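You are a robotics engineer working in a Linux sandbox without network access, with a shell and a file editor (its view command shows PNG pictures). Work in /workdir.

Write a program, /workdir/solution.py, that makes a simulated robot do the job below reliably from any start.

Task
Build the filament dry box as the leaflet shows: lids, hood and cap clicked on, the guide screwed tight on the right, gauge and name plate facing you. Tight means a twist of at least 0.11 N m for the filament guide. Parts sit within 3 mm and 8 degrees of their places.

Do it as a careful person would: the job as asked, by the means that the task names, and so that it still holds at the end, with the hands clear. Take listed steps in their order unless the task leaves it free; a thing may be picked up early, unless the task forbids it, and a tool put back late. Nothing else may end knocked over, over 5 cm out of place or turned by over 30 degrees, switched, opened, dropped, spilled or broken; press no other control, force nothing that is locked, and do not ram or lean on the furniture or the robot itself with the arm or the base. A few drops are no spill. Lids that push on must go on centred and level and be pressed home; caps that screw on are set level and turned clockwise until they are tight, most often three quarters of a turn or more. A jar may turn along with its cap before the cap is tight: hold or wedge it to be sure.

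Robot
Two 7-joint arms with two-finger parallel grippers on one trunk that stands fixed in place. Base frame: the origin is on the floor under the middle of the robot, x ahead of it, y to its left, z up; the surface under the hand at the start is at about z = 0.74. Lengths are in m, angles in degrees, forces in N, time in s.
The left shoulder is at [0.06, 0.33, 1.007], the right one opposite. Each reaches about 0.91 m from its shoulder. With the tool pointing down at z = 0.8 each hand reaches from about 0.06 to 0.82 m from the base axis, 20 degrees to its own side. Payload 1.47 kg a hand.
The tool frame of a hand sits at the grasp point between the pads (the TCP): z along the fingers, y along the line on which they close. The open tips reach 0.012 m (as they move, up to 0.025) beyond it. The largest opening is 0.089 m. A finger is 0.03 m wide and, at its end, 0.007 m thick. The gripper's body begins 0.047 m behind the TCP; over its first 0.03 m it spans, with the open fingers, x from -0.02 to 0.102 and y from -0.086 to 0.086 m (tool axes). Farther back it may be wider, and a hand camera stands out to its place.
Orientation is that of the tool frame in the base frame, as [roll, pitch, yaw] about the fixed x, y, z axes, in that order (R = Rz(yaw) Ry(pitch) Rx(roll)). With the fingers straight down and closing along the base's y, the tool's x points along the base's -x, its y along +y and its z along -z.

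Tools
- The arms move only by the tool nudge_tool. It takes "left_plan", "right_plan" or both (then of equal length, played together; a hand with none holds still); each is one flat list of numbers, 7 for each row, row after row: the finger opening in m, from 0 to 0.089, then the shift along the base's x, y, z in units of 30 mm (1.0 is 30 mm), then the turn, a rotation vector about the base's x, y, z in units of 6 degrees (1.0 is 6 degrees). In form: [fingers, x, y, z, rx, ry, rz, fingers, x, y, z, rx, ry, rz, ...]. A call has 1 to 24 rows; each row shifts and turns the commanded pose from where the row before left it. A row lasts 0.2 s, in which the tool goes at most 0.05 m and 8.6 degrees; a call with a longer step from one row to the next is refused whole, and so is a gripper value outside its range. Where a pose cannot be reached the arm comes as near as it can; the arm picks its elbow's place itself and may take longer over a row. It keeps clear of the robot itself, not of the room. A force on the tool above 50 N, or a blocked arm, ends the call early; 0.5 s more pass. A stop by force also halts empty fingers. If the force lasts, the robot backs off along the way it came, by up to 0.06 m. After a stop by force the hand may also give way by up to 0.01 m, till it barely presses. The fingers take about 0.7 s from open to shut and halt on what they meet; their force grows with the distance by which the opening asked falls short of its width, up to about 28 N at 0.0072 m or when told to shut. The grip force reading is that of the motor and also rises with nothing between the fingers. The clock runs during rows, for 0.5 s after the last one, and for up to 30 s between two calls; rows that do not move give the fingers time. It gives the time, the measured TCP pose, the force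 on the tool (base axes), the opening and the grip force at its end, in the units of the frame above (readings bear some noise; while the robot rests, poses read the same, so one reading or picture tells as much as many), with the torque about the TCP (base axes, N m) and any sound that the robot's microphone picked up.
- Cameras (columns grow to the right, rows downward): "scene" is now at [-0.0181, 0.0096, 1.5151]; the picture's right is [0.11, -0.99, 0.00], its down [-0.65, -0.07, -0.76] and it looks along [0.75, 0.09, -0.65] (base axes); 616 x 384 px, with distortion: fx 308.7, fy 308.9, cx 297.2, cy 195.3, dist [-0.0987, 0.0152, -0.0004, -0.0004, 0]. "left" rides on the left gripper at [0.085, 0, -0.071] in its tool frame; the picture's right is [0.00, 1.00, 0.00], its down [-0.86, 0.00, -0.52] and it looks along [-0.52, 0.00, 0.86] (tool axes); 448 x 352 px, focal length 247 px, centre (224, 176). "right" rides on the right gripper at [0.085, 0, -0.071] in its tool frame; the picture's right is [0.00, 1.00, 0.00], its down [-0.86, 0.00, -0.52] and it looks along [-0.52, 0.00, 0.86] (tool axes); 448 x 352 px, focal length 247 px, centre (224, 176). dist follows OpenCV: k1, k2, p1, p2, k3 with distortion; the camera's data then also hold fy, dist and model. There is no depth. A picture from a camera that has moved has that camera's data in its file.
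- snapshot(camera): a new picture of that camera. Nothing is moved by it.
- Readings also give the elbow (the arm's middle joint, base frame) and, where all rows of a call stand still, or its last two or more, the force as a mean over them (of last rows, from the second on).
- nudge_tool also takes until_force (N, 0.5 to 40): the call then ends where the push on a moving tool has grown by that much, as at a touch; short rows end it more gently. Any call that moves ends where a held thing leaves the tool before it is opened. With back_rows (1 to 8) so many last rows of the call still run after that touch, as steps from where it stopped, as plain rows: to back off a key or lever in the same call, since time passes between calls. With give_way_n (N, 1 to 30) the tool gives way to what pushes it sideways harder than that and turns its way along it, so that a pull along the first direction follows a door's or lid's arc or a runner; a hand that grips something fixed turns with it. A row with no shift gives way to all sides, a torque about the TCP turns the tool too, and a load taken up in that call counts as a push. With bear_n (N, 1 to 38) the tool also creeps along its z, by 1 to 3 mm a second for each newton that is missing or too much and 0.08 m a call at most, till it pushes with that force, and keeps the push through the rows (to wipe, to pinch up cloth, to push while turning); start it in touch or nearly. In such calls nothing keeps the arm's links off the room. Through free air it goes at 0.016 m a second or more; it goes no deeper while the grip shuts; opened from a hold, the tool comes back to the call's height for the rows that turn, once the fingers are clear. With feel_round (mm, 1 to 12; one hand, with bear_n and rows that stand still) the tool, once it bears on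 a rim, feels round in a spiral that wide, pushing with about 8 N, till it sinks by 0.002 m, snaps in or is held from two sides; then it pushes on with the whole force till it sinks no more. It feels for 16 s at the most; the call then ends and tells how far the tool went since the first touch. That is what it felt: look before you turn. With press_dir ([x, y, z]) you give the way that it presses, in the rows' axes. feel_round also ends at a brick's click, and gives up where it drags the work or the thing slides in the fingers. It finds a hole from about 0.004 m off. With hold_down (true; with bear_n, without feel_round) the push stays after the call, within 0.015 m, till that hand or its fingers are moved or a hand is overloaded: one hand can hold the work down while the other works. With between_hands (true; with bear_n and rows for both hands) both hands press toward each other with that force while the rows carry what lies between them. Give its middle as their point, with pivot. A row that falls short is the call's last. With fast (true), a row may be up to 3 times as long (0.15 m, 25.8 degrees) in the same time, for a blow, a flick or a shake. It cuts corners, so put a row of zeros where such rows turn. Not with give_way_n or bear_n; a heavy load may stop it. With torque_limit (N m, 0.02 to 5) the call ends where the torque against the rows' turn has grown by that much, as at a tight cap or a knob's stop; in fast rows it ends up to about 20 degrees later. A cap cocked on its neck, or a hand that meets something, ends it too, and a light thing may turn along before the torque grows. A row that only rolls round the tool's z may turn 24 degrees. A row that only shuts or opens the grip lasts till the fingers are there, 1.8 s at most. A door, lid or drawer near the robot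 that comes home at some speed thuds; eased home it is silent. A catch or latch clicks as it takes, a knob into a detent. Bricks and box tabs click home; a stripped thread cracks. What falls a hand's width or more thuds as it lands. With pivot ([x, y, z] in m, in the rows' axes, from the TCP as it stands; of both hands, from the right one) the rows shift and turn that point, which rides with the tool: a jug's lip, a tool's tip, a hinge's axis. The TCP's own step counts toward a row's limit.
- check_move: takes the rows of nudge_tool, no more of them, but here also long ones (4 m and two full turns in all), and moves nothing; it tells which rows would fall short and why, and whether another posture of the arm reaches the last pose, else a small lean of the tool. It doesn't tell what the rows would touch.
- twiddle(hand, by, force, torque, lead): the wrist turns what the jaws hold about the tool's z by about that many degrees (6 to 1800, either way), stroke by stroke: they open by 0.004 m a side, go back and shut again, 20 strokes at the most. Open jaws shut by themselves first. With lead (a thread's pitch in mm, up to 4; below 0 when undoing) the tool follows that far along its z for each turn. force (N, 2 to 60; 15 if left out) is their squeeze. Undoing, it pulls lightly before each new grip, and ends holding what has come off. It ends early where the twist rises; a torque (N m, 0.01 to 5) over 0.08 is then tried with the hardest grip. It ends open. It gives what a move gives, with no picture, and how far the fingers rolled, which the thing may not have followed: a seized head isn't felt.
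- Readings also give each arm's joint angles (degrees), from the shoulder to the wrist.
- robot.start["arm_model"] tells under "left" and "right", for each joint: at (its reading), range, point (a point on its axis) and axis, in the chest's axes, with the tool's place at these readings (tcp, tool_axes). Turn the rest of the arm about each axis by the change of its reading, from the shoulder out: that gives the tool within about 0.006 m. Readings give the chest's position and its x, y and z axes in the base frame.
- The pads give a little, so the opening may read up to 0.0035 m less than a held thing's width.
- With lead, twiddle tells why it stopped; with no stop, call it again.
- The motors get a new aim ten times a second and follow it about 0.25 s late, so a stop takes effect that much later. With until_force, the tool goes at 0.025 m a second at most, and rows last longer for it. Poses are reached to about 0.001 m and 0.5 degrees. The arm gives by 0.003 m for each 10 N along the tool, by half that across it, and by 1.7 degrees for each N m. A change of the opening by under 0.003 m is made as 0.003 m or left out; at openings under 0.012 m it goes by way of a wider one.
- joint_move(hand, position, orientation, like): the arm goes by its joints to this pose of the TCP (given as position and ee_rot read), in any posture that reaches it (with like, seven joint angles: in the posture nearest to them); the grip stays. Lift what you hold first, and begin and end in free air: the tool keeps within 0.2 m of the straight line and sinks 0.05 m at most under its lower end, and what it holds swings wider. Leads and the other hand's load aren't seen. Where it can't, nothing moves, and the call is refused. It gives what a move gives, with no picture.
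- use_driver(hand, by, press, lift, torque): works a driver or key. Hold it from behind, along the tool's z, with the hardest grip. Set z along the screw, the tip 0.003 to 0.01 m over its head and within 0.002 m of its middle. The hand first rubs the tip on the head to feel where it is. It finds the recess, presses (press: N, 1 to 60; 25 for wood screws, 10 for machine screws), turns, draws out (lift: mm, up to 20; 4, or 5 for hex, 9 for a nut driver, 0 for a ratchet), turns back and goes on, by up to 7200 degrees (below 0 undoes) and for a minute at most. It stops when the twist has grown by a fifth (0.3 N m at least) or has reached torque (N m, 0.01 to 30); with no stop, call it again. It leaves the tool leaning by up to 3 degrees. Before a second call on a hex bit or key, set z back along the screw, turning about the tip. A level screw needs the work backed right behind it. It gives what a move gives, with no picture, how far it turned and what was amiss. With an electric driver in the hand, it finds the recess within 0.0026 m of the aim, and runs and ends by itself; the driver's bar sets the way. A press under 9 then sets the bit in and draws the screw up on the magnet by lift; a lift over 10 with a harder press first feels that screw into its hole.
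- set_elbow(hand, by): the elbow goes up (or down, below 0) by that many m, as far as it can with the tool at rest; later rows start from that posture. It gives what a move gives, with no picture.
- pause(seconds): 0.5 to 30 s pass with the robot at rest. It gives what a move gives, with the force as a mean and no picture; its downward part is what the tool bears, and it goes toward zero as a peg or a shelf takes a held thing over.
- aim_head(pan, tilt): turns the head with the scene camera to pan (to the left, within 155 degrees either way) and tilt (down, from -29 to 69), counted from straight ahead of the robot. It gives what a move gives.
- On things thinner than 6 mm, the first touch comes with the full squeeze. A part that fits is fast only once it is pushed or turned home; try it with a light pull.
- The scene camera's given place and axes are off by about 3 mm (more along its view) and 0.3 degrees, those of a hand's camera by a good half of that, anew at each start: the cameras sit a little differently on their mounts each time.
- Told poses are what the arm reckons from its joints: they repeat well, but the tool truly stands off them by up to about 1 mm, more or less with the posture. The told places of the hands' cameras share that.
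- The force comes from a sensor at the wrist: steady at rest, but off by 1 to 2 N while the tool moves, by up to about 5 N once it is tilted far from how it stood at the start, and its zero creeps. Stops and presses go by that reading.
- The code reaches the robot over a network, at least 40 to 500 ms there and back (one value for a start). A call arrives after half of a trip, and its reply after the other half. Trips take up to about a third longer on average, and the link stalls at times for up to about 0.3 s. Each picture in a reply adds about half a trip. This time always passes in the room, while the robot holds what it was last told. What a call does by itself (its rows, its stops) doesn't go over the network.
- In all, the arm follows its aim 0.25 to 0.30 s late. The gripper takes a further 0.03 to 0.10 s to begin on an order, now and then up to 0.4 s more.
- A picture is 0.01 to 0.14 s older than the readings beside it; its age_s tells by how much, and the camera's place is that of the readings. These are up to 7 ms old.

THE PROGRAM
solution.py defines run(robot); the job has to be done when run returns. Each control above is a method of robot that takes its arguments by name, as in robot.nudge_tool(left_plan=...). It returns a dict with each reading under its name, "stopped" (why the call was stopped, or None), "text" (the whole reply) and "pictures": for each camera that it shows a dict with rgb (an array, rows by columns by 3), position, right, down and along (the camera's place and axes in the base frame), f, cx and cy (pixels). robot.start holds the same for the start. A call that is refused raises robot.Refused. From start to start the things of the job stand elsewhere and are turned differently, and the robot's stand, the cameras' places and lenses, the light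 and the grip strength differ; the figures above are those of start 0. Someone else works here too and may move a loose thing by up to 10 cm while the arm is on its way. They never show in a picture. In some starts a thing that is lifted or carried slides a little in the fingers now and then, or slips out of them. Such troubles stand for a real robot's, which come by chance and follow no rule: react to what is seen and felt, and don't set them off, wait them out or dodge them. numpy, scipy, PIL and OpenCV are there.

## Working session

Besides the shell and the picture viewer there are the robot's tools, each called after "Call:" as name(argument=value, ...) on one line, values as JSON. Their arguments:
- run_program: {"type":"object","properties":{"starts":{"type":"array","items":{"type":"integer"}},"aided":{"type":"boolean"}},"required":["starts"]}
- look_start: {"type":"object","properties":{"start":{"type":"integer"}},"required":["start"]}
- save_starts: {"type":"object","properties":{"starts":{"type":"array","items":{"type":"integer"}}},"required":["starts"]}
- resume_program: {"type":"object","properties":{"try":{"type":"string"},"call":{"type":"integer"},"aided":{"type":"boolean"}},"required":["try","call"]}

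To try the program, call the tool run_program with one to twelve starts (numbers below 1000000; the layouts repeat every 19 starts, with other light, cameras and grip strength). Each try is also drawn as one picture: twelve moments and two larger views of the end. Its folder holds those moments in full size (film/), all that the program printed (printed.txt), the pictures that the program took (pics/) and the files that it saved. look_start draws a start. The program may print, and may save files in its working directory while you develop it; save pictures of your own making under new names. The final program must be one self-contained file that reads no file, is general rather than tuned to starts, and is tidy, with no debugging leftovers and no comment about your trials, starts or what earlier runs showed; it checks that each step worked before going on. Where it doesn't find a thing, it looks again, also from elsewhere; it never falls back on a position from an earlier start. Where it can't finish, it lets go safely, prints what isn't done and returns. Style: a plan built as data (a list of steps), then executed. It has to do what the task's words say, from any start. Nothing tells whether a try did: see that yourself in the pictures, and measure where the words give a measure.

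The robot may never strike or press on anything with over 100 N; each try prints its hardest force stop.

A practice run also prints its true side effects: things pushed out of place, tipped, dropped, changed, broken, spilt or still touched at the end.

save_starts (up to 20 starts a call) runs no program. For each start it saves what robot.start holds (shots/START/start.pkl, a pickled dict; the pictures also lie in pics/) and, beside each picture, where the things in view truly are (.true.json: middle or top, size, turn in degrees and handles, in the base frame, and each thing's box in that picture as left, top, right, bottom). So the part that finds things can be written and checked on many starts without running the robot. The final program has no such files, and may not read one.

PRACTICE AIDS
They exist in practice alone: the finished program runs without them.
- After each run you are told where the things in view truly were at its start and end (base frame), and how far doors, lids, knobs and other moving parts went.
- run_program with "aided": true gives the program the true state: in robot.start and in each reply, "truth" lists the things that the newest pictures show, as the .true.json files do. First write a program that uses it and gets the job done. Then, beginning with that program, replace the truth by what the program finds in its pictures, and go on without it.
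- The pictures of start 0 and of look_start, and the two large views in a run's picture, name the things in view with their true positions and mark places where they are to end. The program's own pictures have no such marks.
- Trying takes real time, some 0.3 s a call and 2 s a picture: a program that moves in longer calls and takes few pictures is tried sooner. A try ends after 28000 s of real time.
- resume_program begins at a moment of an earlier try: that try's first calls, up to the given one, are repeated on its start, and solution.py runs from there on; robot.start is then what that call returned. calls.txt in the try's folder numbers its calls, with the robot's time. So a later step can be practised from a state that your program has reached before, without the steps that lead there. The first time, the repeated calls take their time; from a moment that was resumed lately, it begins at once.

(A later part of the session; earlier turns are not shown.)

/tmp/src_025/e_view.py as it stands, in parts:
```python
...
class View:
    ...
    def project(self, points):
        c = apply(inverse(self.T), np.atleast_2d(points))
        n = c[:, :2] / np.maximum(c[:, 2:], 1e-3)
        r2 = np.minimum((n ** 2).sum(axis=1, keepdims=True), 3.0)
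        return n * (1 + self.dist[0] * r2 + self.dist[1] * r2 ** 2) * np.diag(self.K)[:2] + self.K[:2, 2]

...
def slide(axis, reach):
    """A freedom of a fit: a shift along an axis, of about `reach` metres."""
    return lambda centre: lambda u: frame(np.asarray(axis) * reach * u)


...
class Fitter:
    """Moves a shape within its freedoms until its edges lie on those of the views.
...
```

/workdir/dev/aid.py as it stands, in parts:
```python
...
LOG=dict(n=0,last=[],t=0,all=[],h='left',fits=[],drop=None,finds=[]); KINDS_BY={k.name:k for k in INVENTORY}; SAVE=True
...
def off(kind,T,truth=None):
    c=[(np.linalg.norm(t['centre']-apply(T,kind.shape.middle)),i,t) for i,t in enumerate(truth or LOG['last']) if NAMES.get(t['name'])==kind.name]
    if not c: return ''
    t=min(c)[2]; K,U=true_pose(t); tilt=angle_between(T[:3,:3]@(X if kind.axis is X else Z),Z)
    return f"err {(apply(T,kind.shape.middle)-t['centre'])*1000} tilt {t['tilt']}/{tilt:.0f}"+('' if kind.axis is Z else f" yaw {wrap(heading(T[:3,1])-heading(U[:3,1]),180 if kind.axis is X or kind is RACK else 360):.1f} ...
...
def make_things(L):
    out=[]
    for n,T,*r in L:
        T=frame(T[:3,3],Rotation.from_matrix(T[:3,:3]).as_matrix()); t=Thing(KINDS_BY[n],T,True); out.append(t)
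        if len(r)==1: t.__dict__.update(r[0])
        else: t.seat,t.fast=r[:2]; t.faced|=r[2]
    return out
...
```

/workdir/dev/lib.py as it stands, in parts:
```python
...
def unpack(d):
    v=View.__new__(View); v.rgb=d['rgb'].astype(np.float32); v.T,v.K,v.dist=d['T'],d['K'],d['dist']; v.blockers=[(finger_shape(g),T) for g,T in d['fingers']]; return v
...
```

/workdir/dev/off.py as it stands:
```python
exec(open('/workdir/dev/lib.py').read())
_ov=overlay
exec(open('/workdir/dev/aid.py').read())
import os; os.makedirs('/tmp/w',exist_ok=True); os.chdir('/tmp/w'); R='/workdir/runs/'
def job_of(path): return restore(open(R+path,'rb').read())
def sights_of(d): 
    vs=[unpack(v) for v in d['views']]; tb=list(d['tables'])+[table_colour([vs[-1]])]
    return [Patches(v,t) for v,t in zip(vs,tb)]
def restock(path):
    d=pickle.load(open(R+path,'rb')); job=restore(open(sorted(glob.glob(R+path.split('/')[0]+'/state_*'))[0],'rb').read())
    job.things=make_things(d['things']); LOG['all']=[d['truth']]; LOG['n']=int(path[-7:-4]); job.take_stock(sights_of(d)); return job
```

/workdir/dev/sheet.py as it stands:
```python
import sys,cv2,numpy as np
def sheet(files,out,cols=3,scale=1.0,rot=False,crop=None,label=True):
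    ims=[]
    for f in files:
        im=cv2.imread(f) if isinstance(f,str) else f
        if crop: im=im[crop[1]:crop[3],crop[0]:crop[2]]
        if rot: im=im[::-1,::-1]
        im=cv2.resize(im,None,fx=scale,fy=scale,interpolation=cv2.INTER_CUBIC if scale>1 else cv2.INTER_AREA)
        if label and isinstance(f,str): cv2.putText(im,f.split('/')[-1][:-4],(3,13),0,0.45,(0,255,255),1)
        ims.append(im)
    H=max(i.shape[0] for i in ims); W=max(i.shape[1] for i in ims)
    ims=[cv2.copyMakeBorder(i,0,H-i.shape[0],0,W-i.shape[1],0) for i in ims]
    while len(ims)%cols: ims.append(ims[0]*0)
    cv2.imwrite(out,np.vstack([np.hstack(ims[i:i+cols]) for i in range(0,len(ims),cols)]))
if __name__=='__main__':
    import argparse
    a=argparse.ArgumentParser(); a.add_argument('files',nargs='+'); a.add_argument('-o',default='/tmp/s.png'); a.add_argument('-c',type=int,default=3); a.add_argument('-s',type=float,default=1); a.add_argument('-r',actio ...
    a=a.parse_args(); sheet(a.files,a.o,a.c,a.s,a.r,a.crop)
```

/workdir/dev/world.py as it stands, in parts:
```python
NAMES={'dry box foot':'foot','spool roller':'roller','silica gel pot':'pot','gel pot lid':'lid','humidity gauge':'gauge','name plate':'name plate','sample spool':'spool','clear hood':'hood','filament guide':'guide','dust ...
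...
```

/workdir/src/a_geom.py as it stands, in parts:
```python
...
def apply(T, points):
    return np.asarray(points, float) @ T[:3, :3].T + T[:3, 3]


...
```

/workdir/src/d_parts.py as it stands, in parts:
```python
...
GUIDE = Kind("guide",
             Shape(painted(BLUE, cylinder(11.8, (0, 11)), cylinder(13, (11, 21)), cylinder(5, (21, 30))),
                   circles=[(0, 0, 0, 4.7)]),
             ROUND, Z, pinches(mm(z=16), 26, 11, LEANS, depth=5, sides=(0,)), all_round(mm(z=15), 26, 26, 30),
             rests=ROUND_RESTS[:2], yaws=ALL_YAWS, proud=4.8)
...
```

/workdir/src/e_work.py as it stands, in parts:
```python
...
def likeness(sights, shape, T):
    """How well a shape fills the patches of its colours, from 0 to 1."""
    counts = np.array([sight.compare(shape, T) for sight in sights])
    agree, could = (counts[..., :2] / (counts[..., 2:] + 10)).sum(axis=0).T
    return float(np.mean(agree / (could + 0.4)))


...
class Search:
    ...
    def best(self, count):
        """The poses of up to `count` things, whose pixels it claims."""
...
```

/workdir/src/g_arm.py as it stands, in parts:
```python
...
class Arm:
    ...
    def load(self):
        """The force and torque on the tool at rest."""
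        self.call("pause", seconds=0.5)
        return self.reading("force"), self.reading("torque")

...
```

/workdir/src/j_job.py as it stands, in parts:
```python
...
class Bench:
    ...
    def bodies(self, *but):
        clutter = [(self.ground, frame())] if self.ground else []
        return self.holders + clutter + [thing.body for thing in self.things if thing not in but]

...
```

```bash
cd /workdir; cat dev/aid.py; cat > /tmp/c1.py <<'E'
exec(open('/workdir/dev/off.py').read())
rows=[]
for f in sorted(glob.glob(R+'030_start98/exam_*cap.pkl'),key=lambda f:int(f.split('_')[-2])):
    d=pickle.load(open(f,'rb')); th=make_things(d['things'])[d['i']]
    print(f[-18:], list(d.keys()), np.round(th.T[:3,2],2), np.round(th.centre,3))
    tr=[t for t in d['truth'] if 'cap' in t['name']] if 'truth' in d else None
    print(tr)
    row=[]
    for v in d['views']:
        v=unpack(v); uv=v.project(th.centre)[0]
        c=cv2.getRectSubPix(v.rgb.astype(np.uint8),(44,44),tuple(uv)); row.append(cv2.resize(c,(220,220),interpolation=cv2.INTER_CUBIC))
    while len(row)<4: row.append(row[0]*0)
    rows.append(np.hstack(row))
cv2.imwrite('/tmp/s.png',np.vstack(rows)[...,::-1])
E
python3 /tmp/c1.py
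```

```text
# ================================================================ development aids
import pickle,time,sys,traceback,base64,zlib,types
np.set_printoptions(precision=1,suppress=True,linewidth=200)
LOG=dict(n=0,last=[],t=0,all=[],h='left',fits=[],drop=None,finds=[]); KINDS_BY={k.name:k for k in INVENTORY}; SAVE=True
def bright(im,g=0.6): return (255*(np.clip(im,0,255)/255.)**g).astype(np.uint8)
def overlay(view,items,pad=12,others=(),g=0.6,size=300):
    pts=[view.project(apply(T,o.points)) for o,T in ((Outline(view,shape,T,others),T) for shape,T in items) if len(o.points)]
    uv=np.vstack(pts) if pts else np.array([[0,0],[447,351]])
    a=np.maximum(uv.min(0)-pad,0).astype(int); b=np.minimum(uv.max(0)+pad,view.rgb.shape[1::-1]).astype(int); zoom=size/max(b-a)
    im=cv2.resize(bright(view.rgb[a[1]:b[1],a[0]:b[0],::-1],g),None,fx=zoom,fy=zoom,interpolation=cv2.INTER_CUBIC)
    for u in (uv-a+0.5)*zoom-0.5: cv2.circle(im,(int(u[0]*16),int(u[1]*16)),11,(255,0,255),-1,cv2.LINE_AA,4)
    return im
class Spy:
    def __init__(s,r): s._r=r; s.start=r.start; s.Refused=r.Refused; LOG['last']=r.start.get('truth',[])
    def __getattr__(s,name):
        def f(**k):
            fake=False
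            if LOG['drop'] is not None and name=='nudge_tool':
                key=[a for a in k if a.endswith('_plan')][0]; rows=np.reshape(k[key],(-1,7)); i=min(int(LOG['drop']*(len(rows)-3)),len(rows)-3); LOG['drop']=None
                rows=rows[:i+4]; rows[i:,0]=min(OPEN,rows[0,0]+0.03); k[key]=rows.ravel().tolist(); fake=True; LOG['arm'].opening=rows[-1,0]
            LOG['n']+=1; r=getattr(s._r,name)(**k)
            if fake: r={**r,'stopped':'FAKE DROP'}
            if name=='snapshot': LOG['last']=r.get('truth',[]); LOG['all']=(LOG['all']+[LOG['last']])[-11:]; return r
            h=k.get('hand') or ('left' if 'left_plan' in k else 'right' if 'right_plan' in k else None); LOG['t']=r['time_s']
            st=('STOP' if 'as much as was asked' in r['stopped'] else '!!'+r['stopped'][:200]) if r['stopped'] else ''
            if h: LOG['h']=h
            h=LOG.get('h','left')
            print(f"   #{LOG['n']} {name[:5]} {h[0]} t{r['time_s']:.0f} p",np.array(r[h+'_position'])*1000,'F',r[h+'_force'],'M',r[h+'_torque'],'g',r[h+'_finger_gap'],r[h+'_finger_force'],st,'HEARD '+str(r['heard']) if 'heard' in r else '','q',np.round(r[h+'_joint angles']).astype(int))
            return r
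        return f
def off(kind,T,truth=None):
    c=[(np.linalg.norm(t['centre']-apply(T,kind.shape.middle)),i,t) for i,t in enumerate(truth or LOG['last']) if NAMES.get(t['name'])==kind.name]
    if not c: return ''
    t=min(c)[2]; K,U=true_pose(t); tilt=angle_between(T[:3,:3]@(X if kind.axis is X else Z),Z)
    return f"err {(apply(T,kind.shape.middle)-t['centre'])*1000} tilt {t['tilt']}/{tilt:.0f}"+('' if kind.axis is Z else f" yaw {wrap(heading(T[:3,1])-heading(U[:3,1]),180 if kind.axis is X or kind is RACK else 360):.1f}")
def pack(v): return dict(rgb=np.clip(np.rint(v.rgb),0,255).astype(np.uint8),T=v.T,K=v.K,dist=v.dist,fingers=[(max(s.T[1,3]-s.half[1] for s in sh.solids[::4])*2,T) for sh,T in v.blockers])
def world(job): return [(t.kind.name,t.T,{a:b for a,b in t.__dict__.items() if a not in('kind','T')}) for t in job.things]
def around(cls,name):
    def deco(f):
        g=getattr(cls,name); setattr(cls,name,lambda self,*a,**k:f(types.MethodType(g,self),self,*a,**k))
    return deco
@around(Fitter,'best')
def _(g,self): fit=g(); LOG['fits']=LOG['fits'][-1:]+[fit]; return fit
def seen(self,what,thing,arm,view,fit,ref,extra=''):
    n=LOG['n']; k=thing.kind; T=fit.T
    print(f" #{n} {what} {k.name} moved",(T[:3,3]-ref[:3,3])*1000,twist_between(ref,T),f"s{fit.score:.2f}/{fit.share:.2f} L{likeness([self.sight(thing,arm,view)],k.shape,T):.2f}",off(k,T),extra)
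    cv2.imwrite(f'{n:03d}_{what}_{k.name[:4]}.jpg',overlay(view,[(k.shape,T)],others=self.bodies(thing) if what=='locate' else ()))
    if SAVE: pickle.dump(dict(view=pack(view),pose=T,ref=ref,truth=LOG['last'],things=world(self),i=self.things.index(thing),table=arm.table),open(f'{n:03d}_{what}_{k.name[:4]}.pkl','wb'))
@around(Bench,'locate')
def _(g,self,thing,arm,view,*a):
    try: return g(thing,arm,view,*a)
    finally: seen(self,'locate',thing,arm,view,LOG['fits'][-1],thing.T)
@around(Bench,'locate_held')
def _(g,self,thing,arm,view,grip):
    r=g(thing,arm,view,grip); slid=LOG['fits'][-1].T is thing.T
    seen(self,'held',thing,arm,view,LOG['fits'][-1 if slid else -2],arm.pose@grip,'SLID' if slid else ''); return r
@around(Job,'plan')
def _(g,self,thing,goal,bodies):
    t=time.process_time(); r=g(thing,goal,bodies); k=thing.kind; t=time.process_time()-t
    if not r: print(f" #{LOG['n']} plan {k.name} NONE cpu {t:.0f}",thing.centre*1000); save_state(self); return r
    h=r.pick.hold; print(f" #{LOG['n']} plan {k.name} {h.hand[0]}{[x is h.grasp for x in k.grasps+k.spare+list(k.hauls)].index(True)} lean {angle_between(h.tool[:3,2],-Z):.0f}/{angle_between(r.place.hold.tool[:3,2],-Z):.0f} open {r.pick.opening:.3f}/{r.place.opening:.3f} q",h.q.round().astype(int),'to',r.goal[:3,3]*1000,'' if r.goal is goal else f'VIA tilt {angle_between(r.goal[:3,2],Z):.0f}',f'cpu {t:.0f}'); return r
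@around(Arm,'lower')
def _(g,self,*a,**k): r=g(*a,**k); print(f" #{LOG['n']} down left {r*1000:.1f}"); return r
@around(Job,'confirm')
def _(g,self,thing,arm,step):
    try: return g(thing,arm,step)
    finally: print(f" #{LOG['n']} result {thing.kind.name}",(inverse(self.foot.T)@thing.T)[:3,3]*1000,thing.seat)
@around(Bench,'read_face')
def _(g,self,thing,*a,**k):
    T=thing.T; g(thing,*a,**k); print(f" #{LOG['n']} face {thing.kind.name} marked {thing.faced} turned",twist_between(T,thing.T),off(thing.kind,thing.T))
@around(Search,'best')
def _(g,self,count):
    LOG['sights']=self.sights
    for T in g(count): print(f" #{LOG['n']} found {self.kind.name} m0",apply(T,self.kind.shape.middle)*1000,off(self.kind,T,sum(LOG['all'][-len(self.sights):],[]))); yield T
def tables(job,sights): return [job.arms['left'].table if s.hand=='left' else job.arms['right'].table for s in sights if hasattr(s,'hand')]
@around(Patches,'__init__')
def _(g,self,view,table): g(view,table); self.table=table
@around(Bench,'examine')
def _(g,self,thing):
    print(f" #{LOG['n']} examine {thing.kind.name}"); ref=thing.T; LOG['sights']=[]
    try: g(thing)
    finally:
        S=LOG['sights']; n=LOG['n']
        if S:
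            pickle.dump(dict(views=[pack(s.view) for s in S],tables=[s.table for s in S],truth=sum(LOG['all'][-len(S):],[]),things=world(self),i=self.things.index(thing),ref=ref),open(f'exam_{n:03d}_{thing.kind.name[:4]}.pkl','wb'))
            ims=[overlay(s.view,[(thing.kind.shape,thing.T)],20,self.bodies(thing),size=200) for s in S]
            cv2.imwrite(f'exam_{n:03d}_{thing.kind.name[:4]}.jpg',np.hstack([cv2.copyMakeBorder(i,0,201-i.shape[0],0,201-i.shape[1],0) for i in ims]))
@around(Bench,'take_stock')
def _(g,self,sights):
    pickle.dump(dict(views=[pack(s.view) for s in sights],tables=[s.table for s in sights],truth=sum(LOG['all'],[]),things=world(self)),open(f'survey_{LOG["n"]:03d}.pkl','wb'))
    t=time.process_time(); before=[x for x in self.things if x.seat]; g(sights)
    print(f" #{LOG['n']} stock cpu {time.process_time()-t:.0f} foot",off(FOOT,self.foot.T,sum(LOG['all'],[])),'unsure',[x.kind.name for x in self.things if not x.sure and not x.seat],*['UNSEATED '+x.kind.name for x in before if x not in self.things],*['MISSING '+k.name for k,c in INVENTORY.items() if sum(x.kind is k for x in self.things)<c])
def stepped(g,self,step):
    self.arms['left'].load(); print('==',step.action,step.kind.name,LOG['n'],LOG['t'],f'cpu {time.process_time():.0f}'); save_state(self); return g(step)
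for _n in ('place','click','screw'): around(Job,_n)(stepped)
@around(Arm,'tighten')
def _(g,self,*a): r=g(*a); print('  twists',r); return r
def save_state(job):
    st={a:b for a,b in job.robot.start.items() if a!='truth'}; st['pictures']={}
    open(f'state_{LOG["n"]:03d}.pkl','wb').write(zlib.compress(pickle.dumps(dict(start=st,n=LOG['n'],things=world(job),fx=[T for _,T in job.holders],ground=job.ground.__dict__,surveys=job.surveys,arms={h:(a.mount,a.opening,a.table) for h,a in job.arms.items()}))))
def make_things(L):
    out=[]
    for n,T,*r in L:
        T=frame(T[:3,3],Rotation.from_matrix(T[:3,:3]).as_matrix()); t=Thing(KINDS_BY[n],T,True); out.append(t)
        if len(r)==1: t.__dict__.update(r[0])
        else: t.seat,t.fast=r[:2]; t.faced|=r[2]
    return out
def restore(blob,robot=None):
    d=pickle.loads(zlib.decompress(blob)); robot=robot or types.SimpleNamespace(start={}); now=robot.start; robot.start=d['start']; LOG['n']=globals().get('STATE_N',d['n'])
    job=Job(robot); job.arms['left'].state.update(now); job.surveys=d['surveys']; job.things=make_things(d['things'])
    job.ground=Ground.__new__(Ground); job.ground.__dict__.update(d['ground']); job.holders=[(SPOOL_HOLDER,T) for T in d['fx']]
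    for h,(m,o,t) in d['arms'].items(): job.arms[h].mount,job.arms[h].opening,job.arms[h].table=m,o,t
    return job
def main(job):
    job.carry_out(PLAN); left=job.left(PLAN); print('LEFT',[(s.action,s.kind.name) for s in left]); print('LEFT',len(left),file=sys.__stdout__)
def run(robot):
    out=sys.stdout; sys.stdout=open('log.txt','w',buffering=1); robot=Spy(robot)
    try:
        if 'STATE' in globals():
            job=restore(base64.b64decode(STATE),robot)
            if not globals().get('RESURVEY'): job.survey=lambda:job.__dict__.pop('survey'); job.back_off=lambda:job.__dict__.pop('back_off')
        else: job=Job(robot)
        main(job)
    except Exception: traceback.print_exc(file=sys.stdout); print(traceback.format_exc()[-300:],file=out)
    finally: sys.stdout=out
8/exam_738_cap.pkl ['views', 'tables', 'truth', 'things', 'i', 'ref'] [ 1.  -0.1  0. ] [ 0.6 -0.1  0.7]
[{'name': 'dust cap', 'centre': [0.594, -0.101, 0.749], 'size': [0.018, 0.018, 0.016], 'yaw': 85.0, 'tilt': 90, 'foot_top_z': [0.738, 0.76]}, {'name': 'dust cap', 'centre': [0.594, -0.101, 0.749], 'size': [0.018, 0.018, 0.016], 'yaw': 85.0, 'tilt': 90, 'foot_top_z': [0.738, 0.76]}, {'name': 'dust cap', 'centre': [0.594, -0.101, 0.749], 'size': [0.018, 0.018, 0.016], 'yaw': 85.0, 'tilt': 90, 'foot_top_z': [0.738, 0.76]}, {'name': 'dust cap', 'centre': [0.594, -0.101, 0.749], 'size': [0.018, 0.018, 0.016], 'yaw': 85.0, 'tilt': 90, 'foot_top_z': [0.738, 0.76]}]
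8/exam_847_cap.pkl ['views', 'tables', 'truth', 'things', 'i', 'ref'] [-1.   0.1  0. ] [ 0.6 -0.1  0.7]
[{'name': 'dust cap', 'centre': [0.595, -0.098, 0.749], 'size': [0.018, 0.018, 0.016], 'yaw': 86.0, 'tilt': 90, 'foot_top_z': [0.737, 0.761]}, {'name': 'dust cap', 'centre': [0.595, -0.098, 0.749], 'size': [0.018, 0.018, 0.016], 'yaw': 86.0, 'tilt': 90, 'foot_top_z': [0.737, 0.761]}, {'name': 'dust cap', 'centre': [0.595, -0.098, 0.749], 'size': [0.018, 0.018, 0.016], 'yaw': 86.0, 'tilt': 90, 'foot_top_z': [0.737, 0.761]}, {'name': 'dust cap', 'centre': [0.595, -0.098, 0.749], 'size': [0.018, 0.018, 0.016], 'yaw': 86.0, 'tilt': 90, 'foot_top_z': [0.737, 0.761]}]
8/exam_942_cap.pkl ['views', 'tables', 'truth', 'things', 'i', 'ref'] [ 1.  -0.1  0. ] [ 0.6 -0.1  0.7]
[{'name': 'dust cap', 'centre': [0.595, -0.097, 0.749], 'size': [0.018, 0.018, 0.016], 'yaw': 86.0, 'tilt': 90, 'foot_top_z': [0.736, 0.762]}, {'name': 'dust cap', 'centre': [0.595, -0.097, 0.749], 'size': [0.018, 0.018, 0.016], 'yaw': 86.0, 'tilt': 90, 'foot_top_z': [0.736, 0.762]}, {'name': 'dust cap', 'centre': [0.595, -0.097, 0.749], 'size': [0.018, 0.018, 0.016], 'yaw': 86.0, 'tilt': 90, 'foot_top_z': [0.736, 0.762]}, {'name': 'dust cap', 'centre': [0.595, -0.097, 0.749], 'size': [0.018, 0.018, 0.016], 'yaw': 86.0, 'tilt': 90, 'foot_top_z': [0.736, 0.762]}]
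/exam_1038_cap.pkl ['views', 'tables', 'truth', 'things', 'i', 'ref'] [-1.   0.1  0. ] [ 0.6 -0.1  0.7]
[{'name': 'dust cap', 'centre': [0.595, -0.097, 0.749], 'size': [0.018, 0.018, 0.016], 'yaw': 86.0, 'tilt': 90, 'foot_top_z': [0.736, 0.762]}, {'name': 'dust cap', 'centre': [0.595, -0.097, 0.749], 'size': [0.018, 0.018, 0.016], 'yaw': 86.0, 'tilt': 90, 'foot_top_z': [0.736, 0.762]}, {'name': 'dust cap', 'centre': [0.595, -0.097, 0.749], 'size': [0.018, 0.018, 0.016], 'yaw': 86.0, 'tilt': 90, 'foot_top_z': [0.736, 0.762]}, {'name': 'dust cap', 'centre': [0.595, -0.097, 0.749], 'size': [0.018, 0.018, 0.016], 'yaw': 86.0, 'tilt': 90, 'foot_top_z': [0.736, 0.762]}]
/exam_1142_cap.pkl ['views', 'tables', 'truth', 'things', 'i', 'ref'] [-1.   0.1  0. ] [ 0.6 -0.1  0.7]
[{'name': 'dust cap', 'centre': [0.595, -0.103, 0.749], 'size': [0.018, 0.018, 0.016], 'yaw': 86.0, 'tilt': 90, 'foot_top_z': [0.74, 0.759]}, {'name': 'dust cap', 'centre': [0.595, -0.103, 0.749], 'size': [0.018, 0.018, 0.016], 'yaw': 86.0, 'tilt': 90, 'foot_top_z': [0.74, 0.759]}, {'name': 'dust cap', 'centre': [0.595, -0.103, 0.749], 'size': [0.018, 0.018, 0.016], 'yaw': 86.0, 'tilt': 90, 'foot_top_z': [0.74, 0.759]}, {'name': 'dust cap', 'centre': [0.595, -0.103, 0.749], 'size': [0.018, 0.018, 0.016], 'yaw': 86.0, 'tilt': 90, 'foot_top_z': [0.74, 0.759]}]
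/exam_1234_cap.pkl ['views', 'tables', 'truth', 'things', 'i', 'ref'] [-1.   0.1  0. ] [ 0.6 -0.1  0.7]
[{'name': 'dust cap', 'centre': [0.595, -0.097, 0.749], 'size': [0.018, 0.018, 0.016], 'yaw': 87.0, 'tilt': 90, 'foot_top_z': [0.736, 0.762]}, {'name': 'dust cap', 'centre': [0.595, -0.097, 0.749], 'size': [0.018, 0.018, 0.016], 'yaw': 87.0, 'tilt': 90, 'foot_top_z': [0.736, 0.762]}, {'name': 'dust cap', 'centre': [0.595, -0.097, 0.749], 'size': [0.018, 0.018, 0.016], 'yaw': 87.0, 'tilt': 90, 'foot_top_z': [0.736, 0.762]}, {'name': 'dust cap', 'centre': [0.595, -0.097, 0.749], 'size': [0.018, 0.018, 0.016], 'yaw': 87.0, 'tilt': 90, 'foot_top_z': [0.736, 0.762]}]
```

View /tmp/s.png

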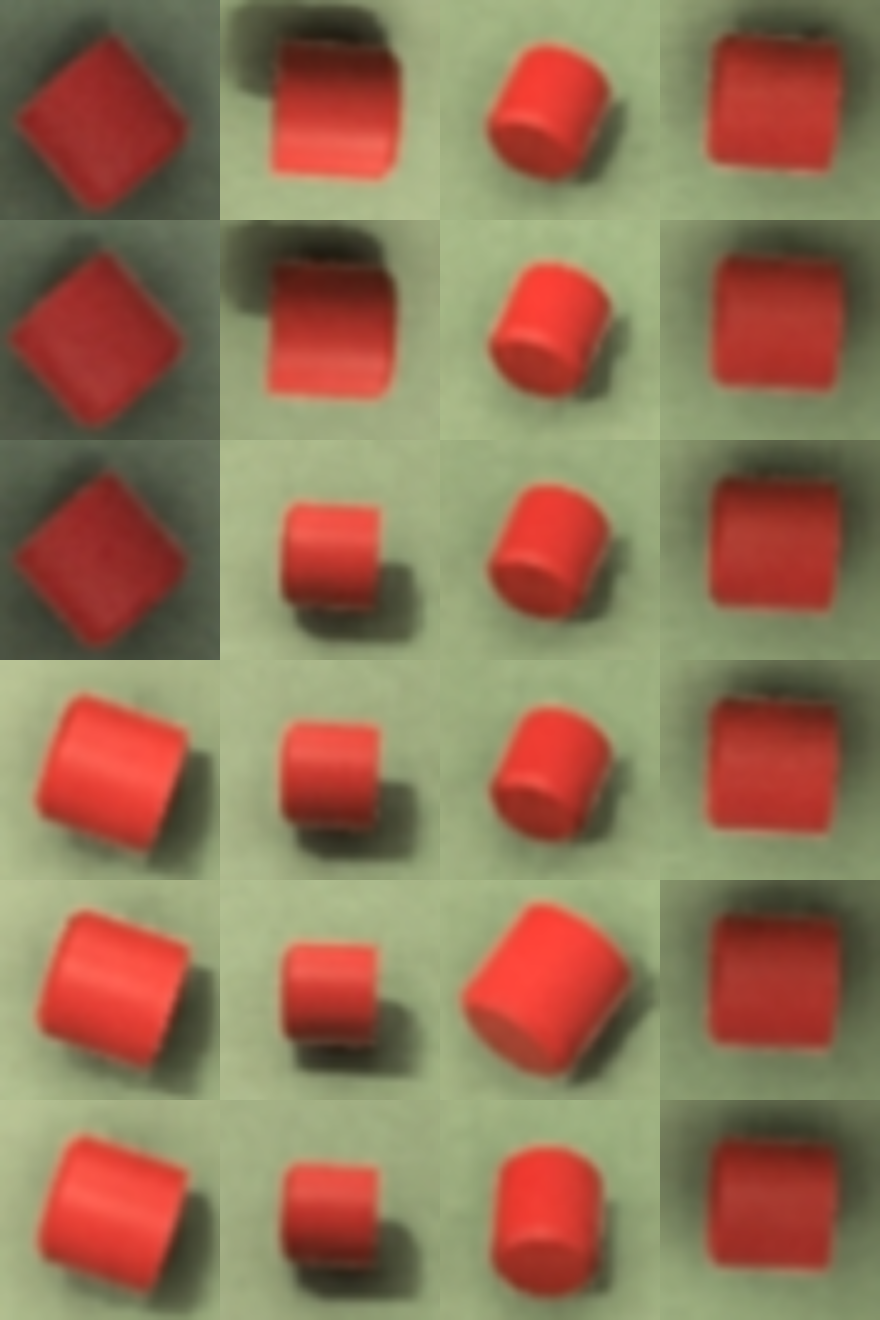

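```bash
cd /workdir; grep -E "locate hood|held cap|plan cap|down left|examine|looking again|result" runs/030_start98/log.txt | awk 'NR>8' | cut -c1-170 | head -70; python3 dev/sheet.py runs/030_start98/750_locate_hood.jpg runs/030_start98/857_locate_hood.jpg runs/030_start98/954_locate_hood.jpg -o /tmp/s.png -c 3 -s 1.3
```

```text
the pot is not where it was; looking again
 #141 examine pot
 #168 down left 0.2
 #171 result pot [-21.9  76.4  10. ] (-22, 77, 10)
 #189 down left 0.5
 #192 result lid [22.6 77.1 44.5] (22, 77, 43.3)
 #228 down left 0.2
 #231 result lid [ 22.1 -77.3  44.5] (22, -77, 43.3)
 #263 down left 0.4
 #266 result lid [-21.6  76.8  44.5] (-22, 77, 43.3)
 #306 down left -0.3
 #311 result gauge [-26.4 -74.7  10. ] (-26, -75, 10)
 #334 down left 0.3
 #341 result name plate [-64.8   0.3   9.5] (-65.8, 0, 9.5)
 #356 down left -1.2
 #377 down left -0.3
 #380 result spool [ 0.2  0.7 87. ] (0, 0, 87)
 #386 locate hood moved [ 1.  -0.1  0. ] [ 0.   0.  -0.1] s0.45/1.00 L0.65 err [ 0.7 -1.6 -0.6] tilt 90/90 yaw -0.2 
 #389 locate hood moved [-0.2  0.3  0. ] [-0.  0.  0.] s0.45/0.88 L0.64 err [ 0.6 -1.3 -0.6] tilt 90/90 yaw -0.1 
 #401 down left -1.6
 #409 locate hood moved [-1.  -0.8  0. ] [-0.   0.  -0.3] s0.65/0.83 L0.59 err [-0.5 -2.1 -0. ] tilt 0/0 yaw -0.3 
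 #412 locate hood moved [-0.7  0.7  0. ] [ 0.  -0.   0.8] s0.53/0.72 L0.48 err [-1.3 -1.4 -0. ] tilt 0/0 yaw 0.5 
 #424 down left -1.8
 #427 locate hood moved [-0.6  1.3  0. ] [ 0.   0.  -0.4] s0.69/0.84 L0.51 err [-0.2  0.4  0.2] tilt 0/0 yaw -0.7 
 #427 result hood [-0.6  1.3 11.2] (0, 0, 10)
 #430 locate hood moved [ 0.1 -0.2  0. ] [0. 0. 0.] s0.70/0.83 L0.46 err [-0.1  0.2  0.2] tilt 0/0 yaw -0.7 
 #458 locate hood moved [-0.3  0.7  0. ] [0.  0.  0.5] s0.83/0.30 L0.11 err [-0.3 -0.2 -0. ] tilt 0/0 yaw -0.2 
 #465 down left -0.2
 #468 locate hood moved [-0.3  0.2  0. ] [0.  0.  0.1] s0.71/0.58 L0.25 err [-0.6  0.  -0. ] tilt 0/0 yaw -0.1 
 #468 result guide [ -0.8 -70.7 167.1] (0, -71.8, 162.3)
 #679 locate hood moved [-1.9 -1.7  0. ] [ 0.  0. -1.] s0.74/0.44 L0.25 err [-0.5  0.3 -0. ] tilt 0/0 yaw -0.1 
 #680 plan cap l4 lean 30/30 open 0.042/0.030 q [50 51 -2 87 -1 12  5] to [757.1 -24.6 925.1]  cpu 0
 #684 plan cap l4 lean 30/30 open 0.042/0.030 q [50 51 -2 87 -1 12  5] to [757.1 -24.6 925.1]  cpu 0
the left arm was stopped in row 17 (left hand): the held thing left the tool; the commanded pose is now the measured one; looking again
 #722 examine cap
 #738 plan cap r39 lean 0/90 open 0.042/0.030 q [23 38 -1 98  0 44 26] to [757.9 -27.4 925.1]  cpu 1
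 #742 plan cap r39 lean 0/90 open 0.042/0.030 q [23 38 -1 98  0 44 26] to [757.9 -27.4 925.1]  cpu 1
 #750 held cap moved [ 0.2  0.2 -0.1] [-0.1  0.1  0. ] s0.54/0.72 L0.64 err [-1.  -0.5  0.5] tilt 178/0 
 #750 locate hood moved [-2.2 -2.  -0. ] [ 0.   0.  -0.2] s0.77/0.11 L0.28 err [-2.1 -4.5 -0. ] tilt 0/0 yaw -0.2 
 #758 down left 8.3
 #760 held cap moved [ 0.1 -0.  -0. ] [-0.1  0.1  0. ] s0.56/0.72 L0.64 err [-1.  -0.8  1.5] tilt 179/0 
 #760 locate hood moved [0.1 0.3 0. ] [0. 0. 0.] s0.72/0.12 L0.30 err [-2.  -4.2 -0. ] tilt 0/0 yaw -0.1 
 #768 down left 8.4
 #770 held cap moved [ 0.1 -0.1 -0. ] [-0.1  0.1 -0. ] s0.57/0.70 L0.64 err [-0.7 -0.7  1. ] tilt 179/0 
 #770 locate hood moved [-0.3  0.1  0. ] [0.  0.  0.2] s0.68/0.13 L0.30 err [-2.3 -4.1 -0. ] tilt 0/0 yaw 0.0 
 #778 down left 8.1
 #780 held cap moved [ 0.  0. -0.] [-0.  0.  0.] s0.56/0.70 L0.64 err [-0.2 -1.1  0.9] tilt 179/0 
 #780 locate hood moved [ 0.3 -1.   0. ] [ 0.   0.  -0.1] s0.70/0.12 L0.30 err [-2. -5. -0.] tilt 0/0 yaw -0.1 
 #788 down left 7.9
 #791 held cap moved [ 0.   0.1 -0.3] [0.  0.2 0. ] s0.57/0.68 L0.59 err [ 2.9 -0.4 -0.1] tilt 90/90 
 #796 down left -0.2
the cap does not go into its place; looking again
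 #829 examine cap
 #847 plan cap r40 lean 0/90 open 0.042/0.030 q [  21   35    3  103   -3   42 -149] to [757.7 -24.3 925.1]  cpu 5
 #849 plan cap r39 lean 0/90 open 0.042/0.030 q [  21   35    3  103   -3   42 -150] to [757.7 -24.3 925.1]  cpu 5
 #857 held cap moved [-0.1 -0.2 -0.2] [0.1 0.  0. ] s0.70/0.67 L0.63 err [ 0.2 -2.  -0.7] tilt 0/0 
 #857 locate hood moved [ 0.1 -6.   0. ] [ 0.   0.  -0.7] s0.73/0.23 L0.21 err [ 0.  -5.3 -0. ] tilt 0/0 yaw -0.7 
 #859 held cap moved [0.  0.  0.1] [ 0.1 -0.  -0. ] s0.72/0.67 L0.62 err [ 0.2 -2.  -0.9] tilt 1/0 
 #859 locate hood moved [-0.2 -0.6  0. ] [0. 0. 0.] s0.73/0.22 L0.23 err [-0.2 -5.9 -0. ] tilt 0/0 yaw -0.7 
 #867 down left 6.4
 #869 held cap moved [ 0. -0.  0.] [ 0.1 -0.   0. ] s0.73/0.67 L0.61 err [ 0.4 -2.2 -0.8] tilt 0/0 
 #869 locate hood moved [-0.   0.2  0. ] [0. 0. 0.] s0.74/0.24 L0.26 err [-0.2 -5.7 -0. ] tilt 0/0 yaw -0.7 
 #877 down left 6.3
 #879 held cap moved [-0. -0.  0.] [ 0.1 -0.  -0. ] s0.73/0.67 L0.60 err [ 0.1 -1.1  0.1] tilt 0/0 
 #879 locate hood moved [ 0.   0.9 -0. ] [0. 0. 0.] s0.77/0.24 L0.26 err [-0.2 -4.8 -0. ] tilt 0/0 yaw -0.7 
 #887 down left 6.7
 #891 held cap moved [ 0.4 -0.   0.2] [ 0.   0.  -0.1] s0.73/0.68 L0.62 err [-0.2  0.  -0.7] tilt 89/90 
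 #895 down left -0.5
the cap does not go into its place; looking again
 #926 examine cap
```

View /tmp/s.png

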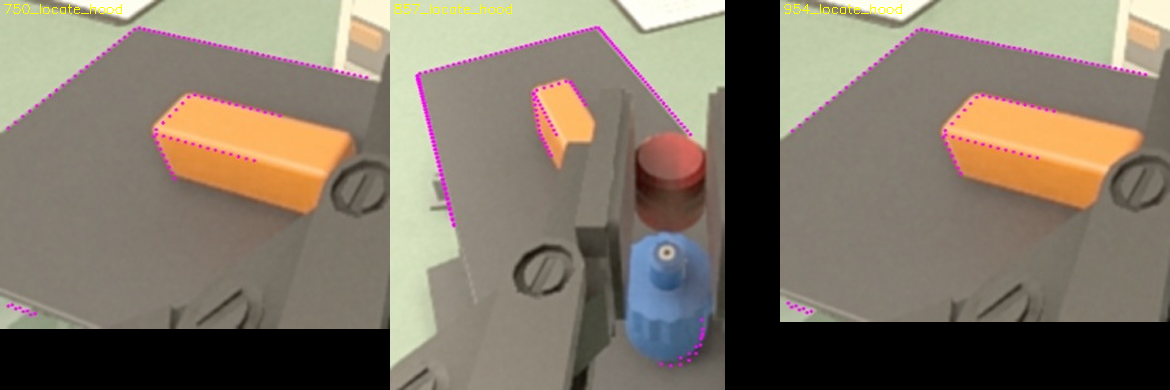

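```bash
cd /workdir; cat > /tmp/c2.py <<'E'
exec(open('/workdir/dev/off.py').read())
job=job_of('030_start98/state_030.pkl')
out=[]
for f in sorted(glob.glob(R+'030*/*_held_cap.pkl')+glob.glob(R+'02[0-5]*/*_held_cap.pkl')):
    d=pickle.load(open(f,'rb')); g=f.replace('held_cap','locate_hood')
    if not os.path.exists(g): continue
    h=pickle.load(open(g,'rb'))
    job.things=make_things(d['things']); v=unpack(d['view']); LOG['last']=d['truth']
    guide=[t for t in job.things if t.kind is GUIDE][0]; cap=job.things[d['i']]
    tr={NAMES.get(t['name']):np.array(t['centre']) for t in d['truth']}
    if 'guide' not in tr or 'cap' not in tr: continue
    fit=Fitter([v],GUIDE.shape,guide.T,[slide(X,.005),slide(Y,.005)],others=job.bodies(guide)).best()
    ce=(cap.centre-tr['cap'])[:2]*1000
    ge=(apply(fit.T,GUIDE.shape.middle)-tr['guide'])*1000
    he=(apply(h['pose'],np.array([0,-.0718,0]))-tr['guide'])[:2]*1000
    sight=job.sight(guide,types.SimpleNamespace(table=d['table']),v)
    print(f[14:-13],'byguide',ge[:2]-ce,'byhood',he-ce,f'z {ge[2]:.1f} s{fit.score:.2f}/{fit.share:.2f} L{likeness([sight],GUIDE.shape,fit.T):.2f}')
E
python3 /tmp/c2.py | awk '{k=substr($1,1,13); if(c[k]++<1 || k ~ /start98/) print}' | head -70; python3 dev/sheet.py runs/030_start98/750_held_cap.jpg runs/030_start98/857_held_cap.jpg runs/030_start98/954_held_cap.jpg -o /tmp/s.png -c 3 -s 1
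```

```text
022_start0/683 byguide [181.  240.3] byhood [180.9 239.7] z -1.8 s0.45/0.72 L0.14
022_start0/735 byguide [181.3 241.8] byhood [181.6 241.5] z -1.8 s0.38/0.61 L0.12
022_start0/787 byguide [180.8 241.2] byhood [180.9 240.9] z -1.8 s0.37/0.63 L0.11
022_start0/837 byguide [180.8 243.2] byhood [180.3 242.1] z -1.8 s0.41/0.68 L0.12
022_start0/889 byguide [180.5 241.7] byhood [180.5 241.1] z -1.8 s0.38/0.65 L0.12
022_start0/941 byguide [179.9 242.2] byhood [180.  241.7] z -1.8 s0.38/0.65 L0.11
022_start0/991 byguide [179.7 242.9] byhood [179.8 242.5] z -1.8 s0.34/0.61 L0.08
023_start0/684 byguide [183.3 241.4] byhood [182.2 239.7] z -1.8 s0.38/0.69 L0.06
024_start44/607 byguide [120.4 147.8] byhood [121.4 147.9] z -1.2 s0.61/0.92 L0.49
025_start57/659 byguide [119.  190.9] byhood [131.2 189. ] z -1.7 s0.28/0.69 L0.14
025_start58/685 byguide [164.4 114.5] byhood [164.  114.7] z -1.4 s0.42/0.74 L0.30
025_start60/730 byguide [206.3 194.4] byhood [206.1 194.2] z -1.2 s0.40/0.70 L0.25
025_start62/689 byguide [-49.6 328.6] byhood [-49.3 329. ] z -1.5 s0.53/0.89 L0.47
025_start64/757 byguide [136.5 151.5] byhood [137.4 150.9] z -3.8 s0.40/0.84 L0.41
025_start65/608 byguide [144.3 231.1] byhood [144.2 229.7] z -1.4 s0.47/0.83 L0.38
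025_start67/920 byguide [137.5 316.1] byhood [138.2 316.3] z -1.8 s0.58/0.80 L0.48
025_start70/641 byguide [ 33.2 346.8] byhood [ 33.6 347.3] z -2.6 s0.51/0.79 L0.55
025_start71/863 byguide [184.9 257.8] byhood [184.7 258. ] z -1.1 s0.39/0.71 L0.28
030_start100/617 byguide [0.4 0.6] byhood [0.6 0.7] z 0.3 s0.64/0.65 L0.58
030_start101/605 byguide [ 0.5 -0.4] byhood [ 0.8 -0.2] z 0.3 s0.68/0.80 L0.54
030_start102/714 byguide [ 0.4 -0.1] byhood [ 0.8 -0.4] z 0.3 s0.50/0.66 L0.47
030_start105/675 byguide [ 0.7 -0.1] byhood [ 0.6 -0.3] z 0.3 s0.62/0.67 L0.59
030_start106/693 byguide [0.4 0.2] byhood [ 0.6 -0. ] z 0.3 s0.67/0.67 L0.58
030_start107/615 byguide [ 0.8 -0.7] byhood [ 0.8 -0.3] z 0.3 s0.60/0.66 L0.56
030_start108/628 byguide [0.  0.6] byhood [-0.1  1. ] z 0.3 s0.60/0.67 L0.58
030_start112/725 byguide [-0.3 -0.9] byhood [-0.4 -0.5] z 0.3 s0.58/0.59 L0.57
030_start77/611 byguide [ 0.2 -1.2] byhood [ 0.1 -1.1] z 0.3 s0.63/0.30 L0.39
030_start80/607 byguide [0.2 0.5] byhood [0.1 0.3] z 0.3 s0.70/0.29 L0.41
030_start97/608 byguide [ 0.1 -0.1] byhood [-0.2 -0.4] z 0.3 s0.71/0.31 L0.43
030_start98/1048 byguide [ 0.1 -0.5] byhood [-0.1 -3.5] z 0.3 s0.61/0.63 L0.64
030_start98/1058 byguide [-0.6 -0.9] byhood [-0.9 -4.8] z 0.3 s0.56/0.37 L0.57
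030_start98/1068 byguide [-0.3 -0.5] byhood [-0.7 -3.6] z 0.3 s0.61/0.40 L0.57
030_start98/1078 byguide [-0.3 -1.2] byhood [-0.6 -4.5] z 0.3 s0.59/0.35 L0.59
030_start98/1152 byguide [-0.5 -0.2] byhood [-0.7 -3.2] z 0.3 s0.58/0.64 L0.65
030_start98/1154 byguide [ 0.2 -0.5] byhood [-0.1 -4. ] z 0.3 s0.58/0.57 L0.63
030_start98/1164 byguide [ 0.2 -0.8] byhood [-0.3 -5. ] z 0.3 s0.62/0.35 L0.58
030_start98/1174 byguide [ 0.3 -0.6] byhood [ 0.1 -4.3] z 0.3 s0.60/0.42 L0.57
030_start98/750 byguide [ 0.2 -0.6] byhood [-0.5 -3.8] z 0.3 s0.60/0.74 L0.63
030_start98/760 byguide [ 0.2 -0.3] byhood [-0.4 -3.2] z 0.3 s0.59/0.48 L0.59
030_start98/770 byguide [-0.2 -0.1] byhood [-0.8 -3.2] z 0.3 s0.58/0.51 L0.60
030_start98/780 byguide [-0.5 -0.4] byhood [-1.1 -3.8] z 0.3 s0.61/0.53 L0.59
030_start98/857 byguide [-0.1 -0. ] byhood [-0.3 -3.1] z 0.3 s0.58/0.65 L0.64
030_start98/859 byguide [-0.2 -0.4] byhood [-0.5 -3.7] z 0.3 s0.57/0.51 L0.63
030_start98/869 byguide [-0.5 -0.2] byhood [-0.8 -3.2] z 0.3 s0.58/0.34 L0.55
030_start98/879 byguide [-0.1 -0.9] byhood [-0.4 -3.5] z 0.3 s0.57/0.45 L0.58
030_start98/954 byguide [-0.4  0.1] byhood [-1. -3.] z 0.3 s0.57/0.66 L0.65
030_start98/956 byguide [-0.7 -0. ] byhood [-1.3 -3.1] z 0.3 s0.57/0.66 L0.61
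030_start98/966 byguide [-0.4 -0. ] byhood [-1.  -3.4] z 0.3 s0.58/0.55 L0.60
030_start98/977 byguide [-0.4 -0.8] byhood [-1.1 -3.9] z 0.3 s0.57/0.53 L0.60
```

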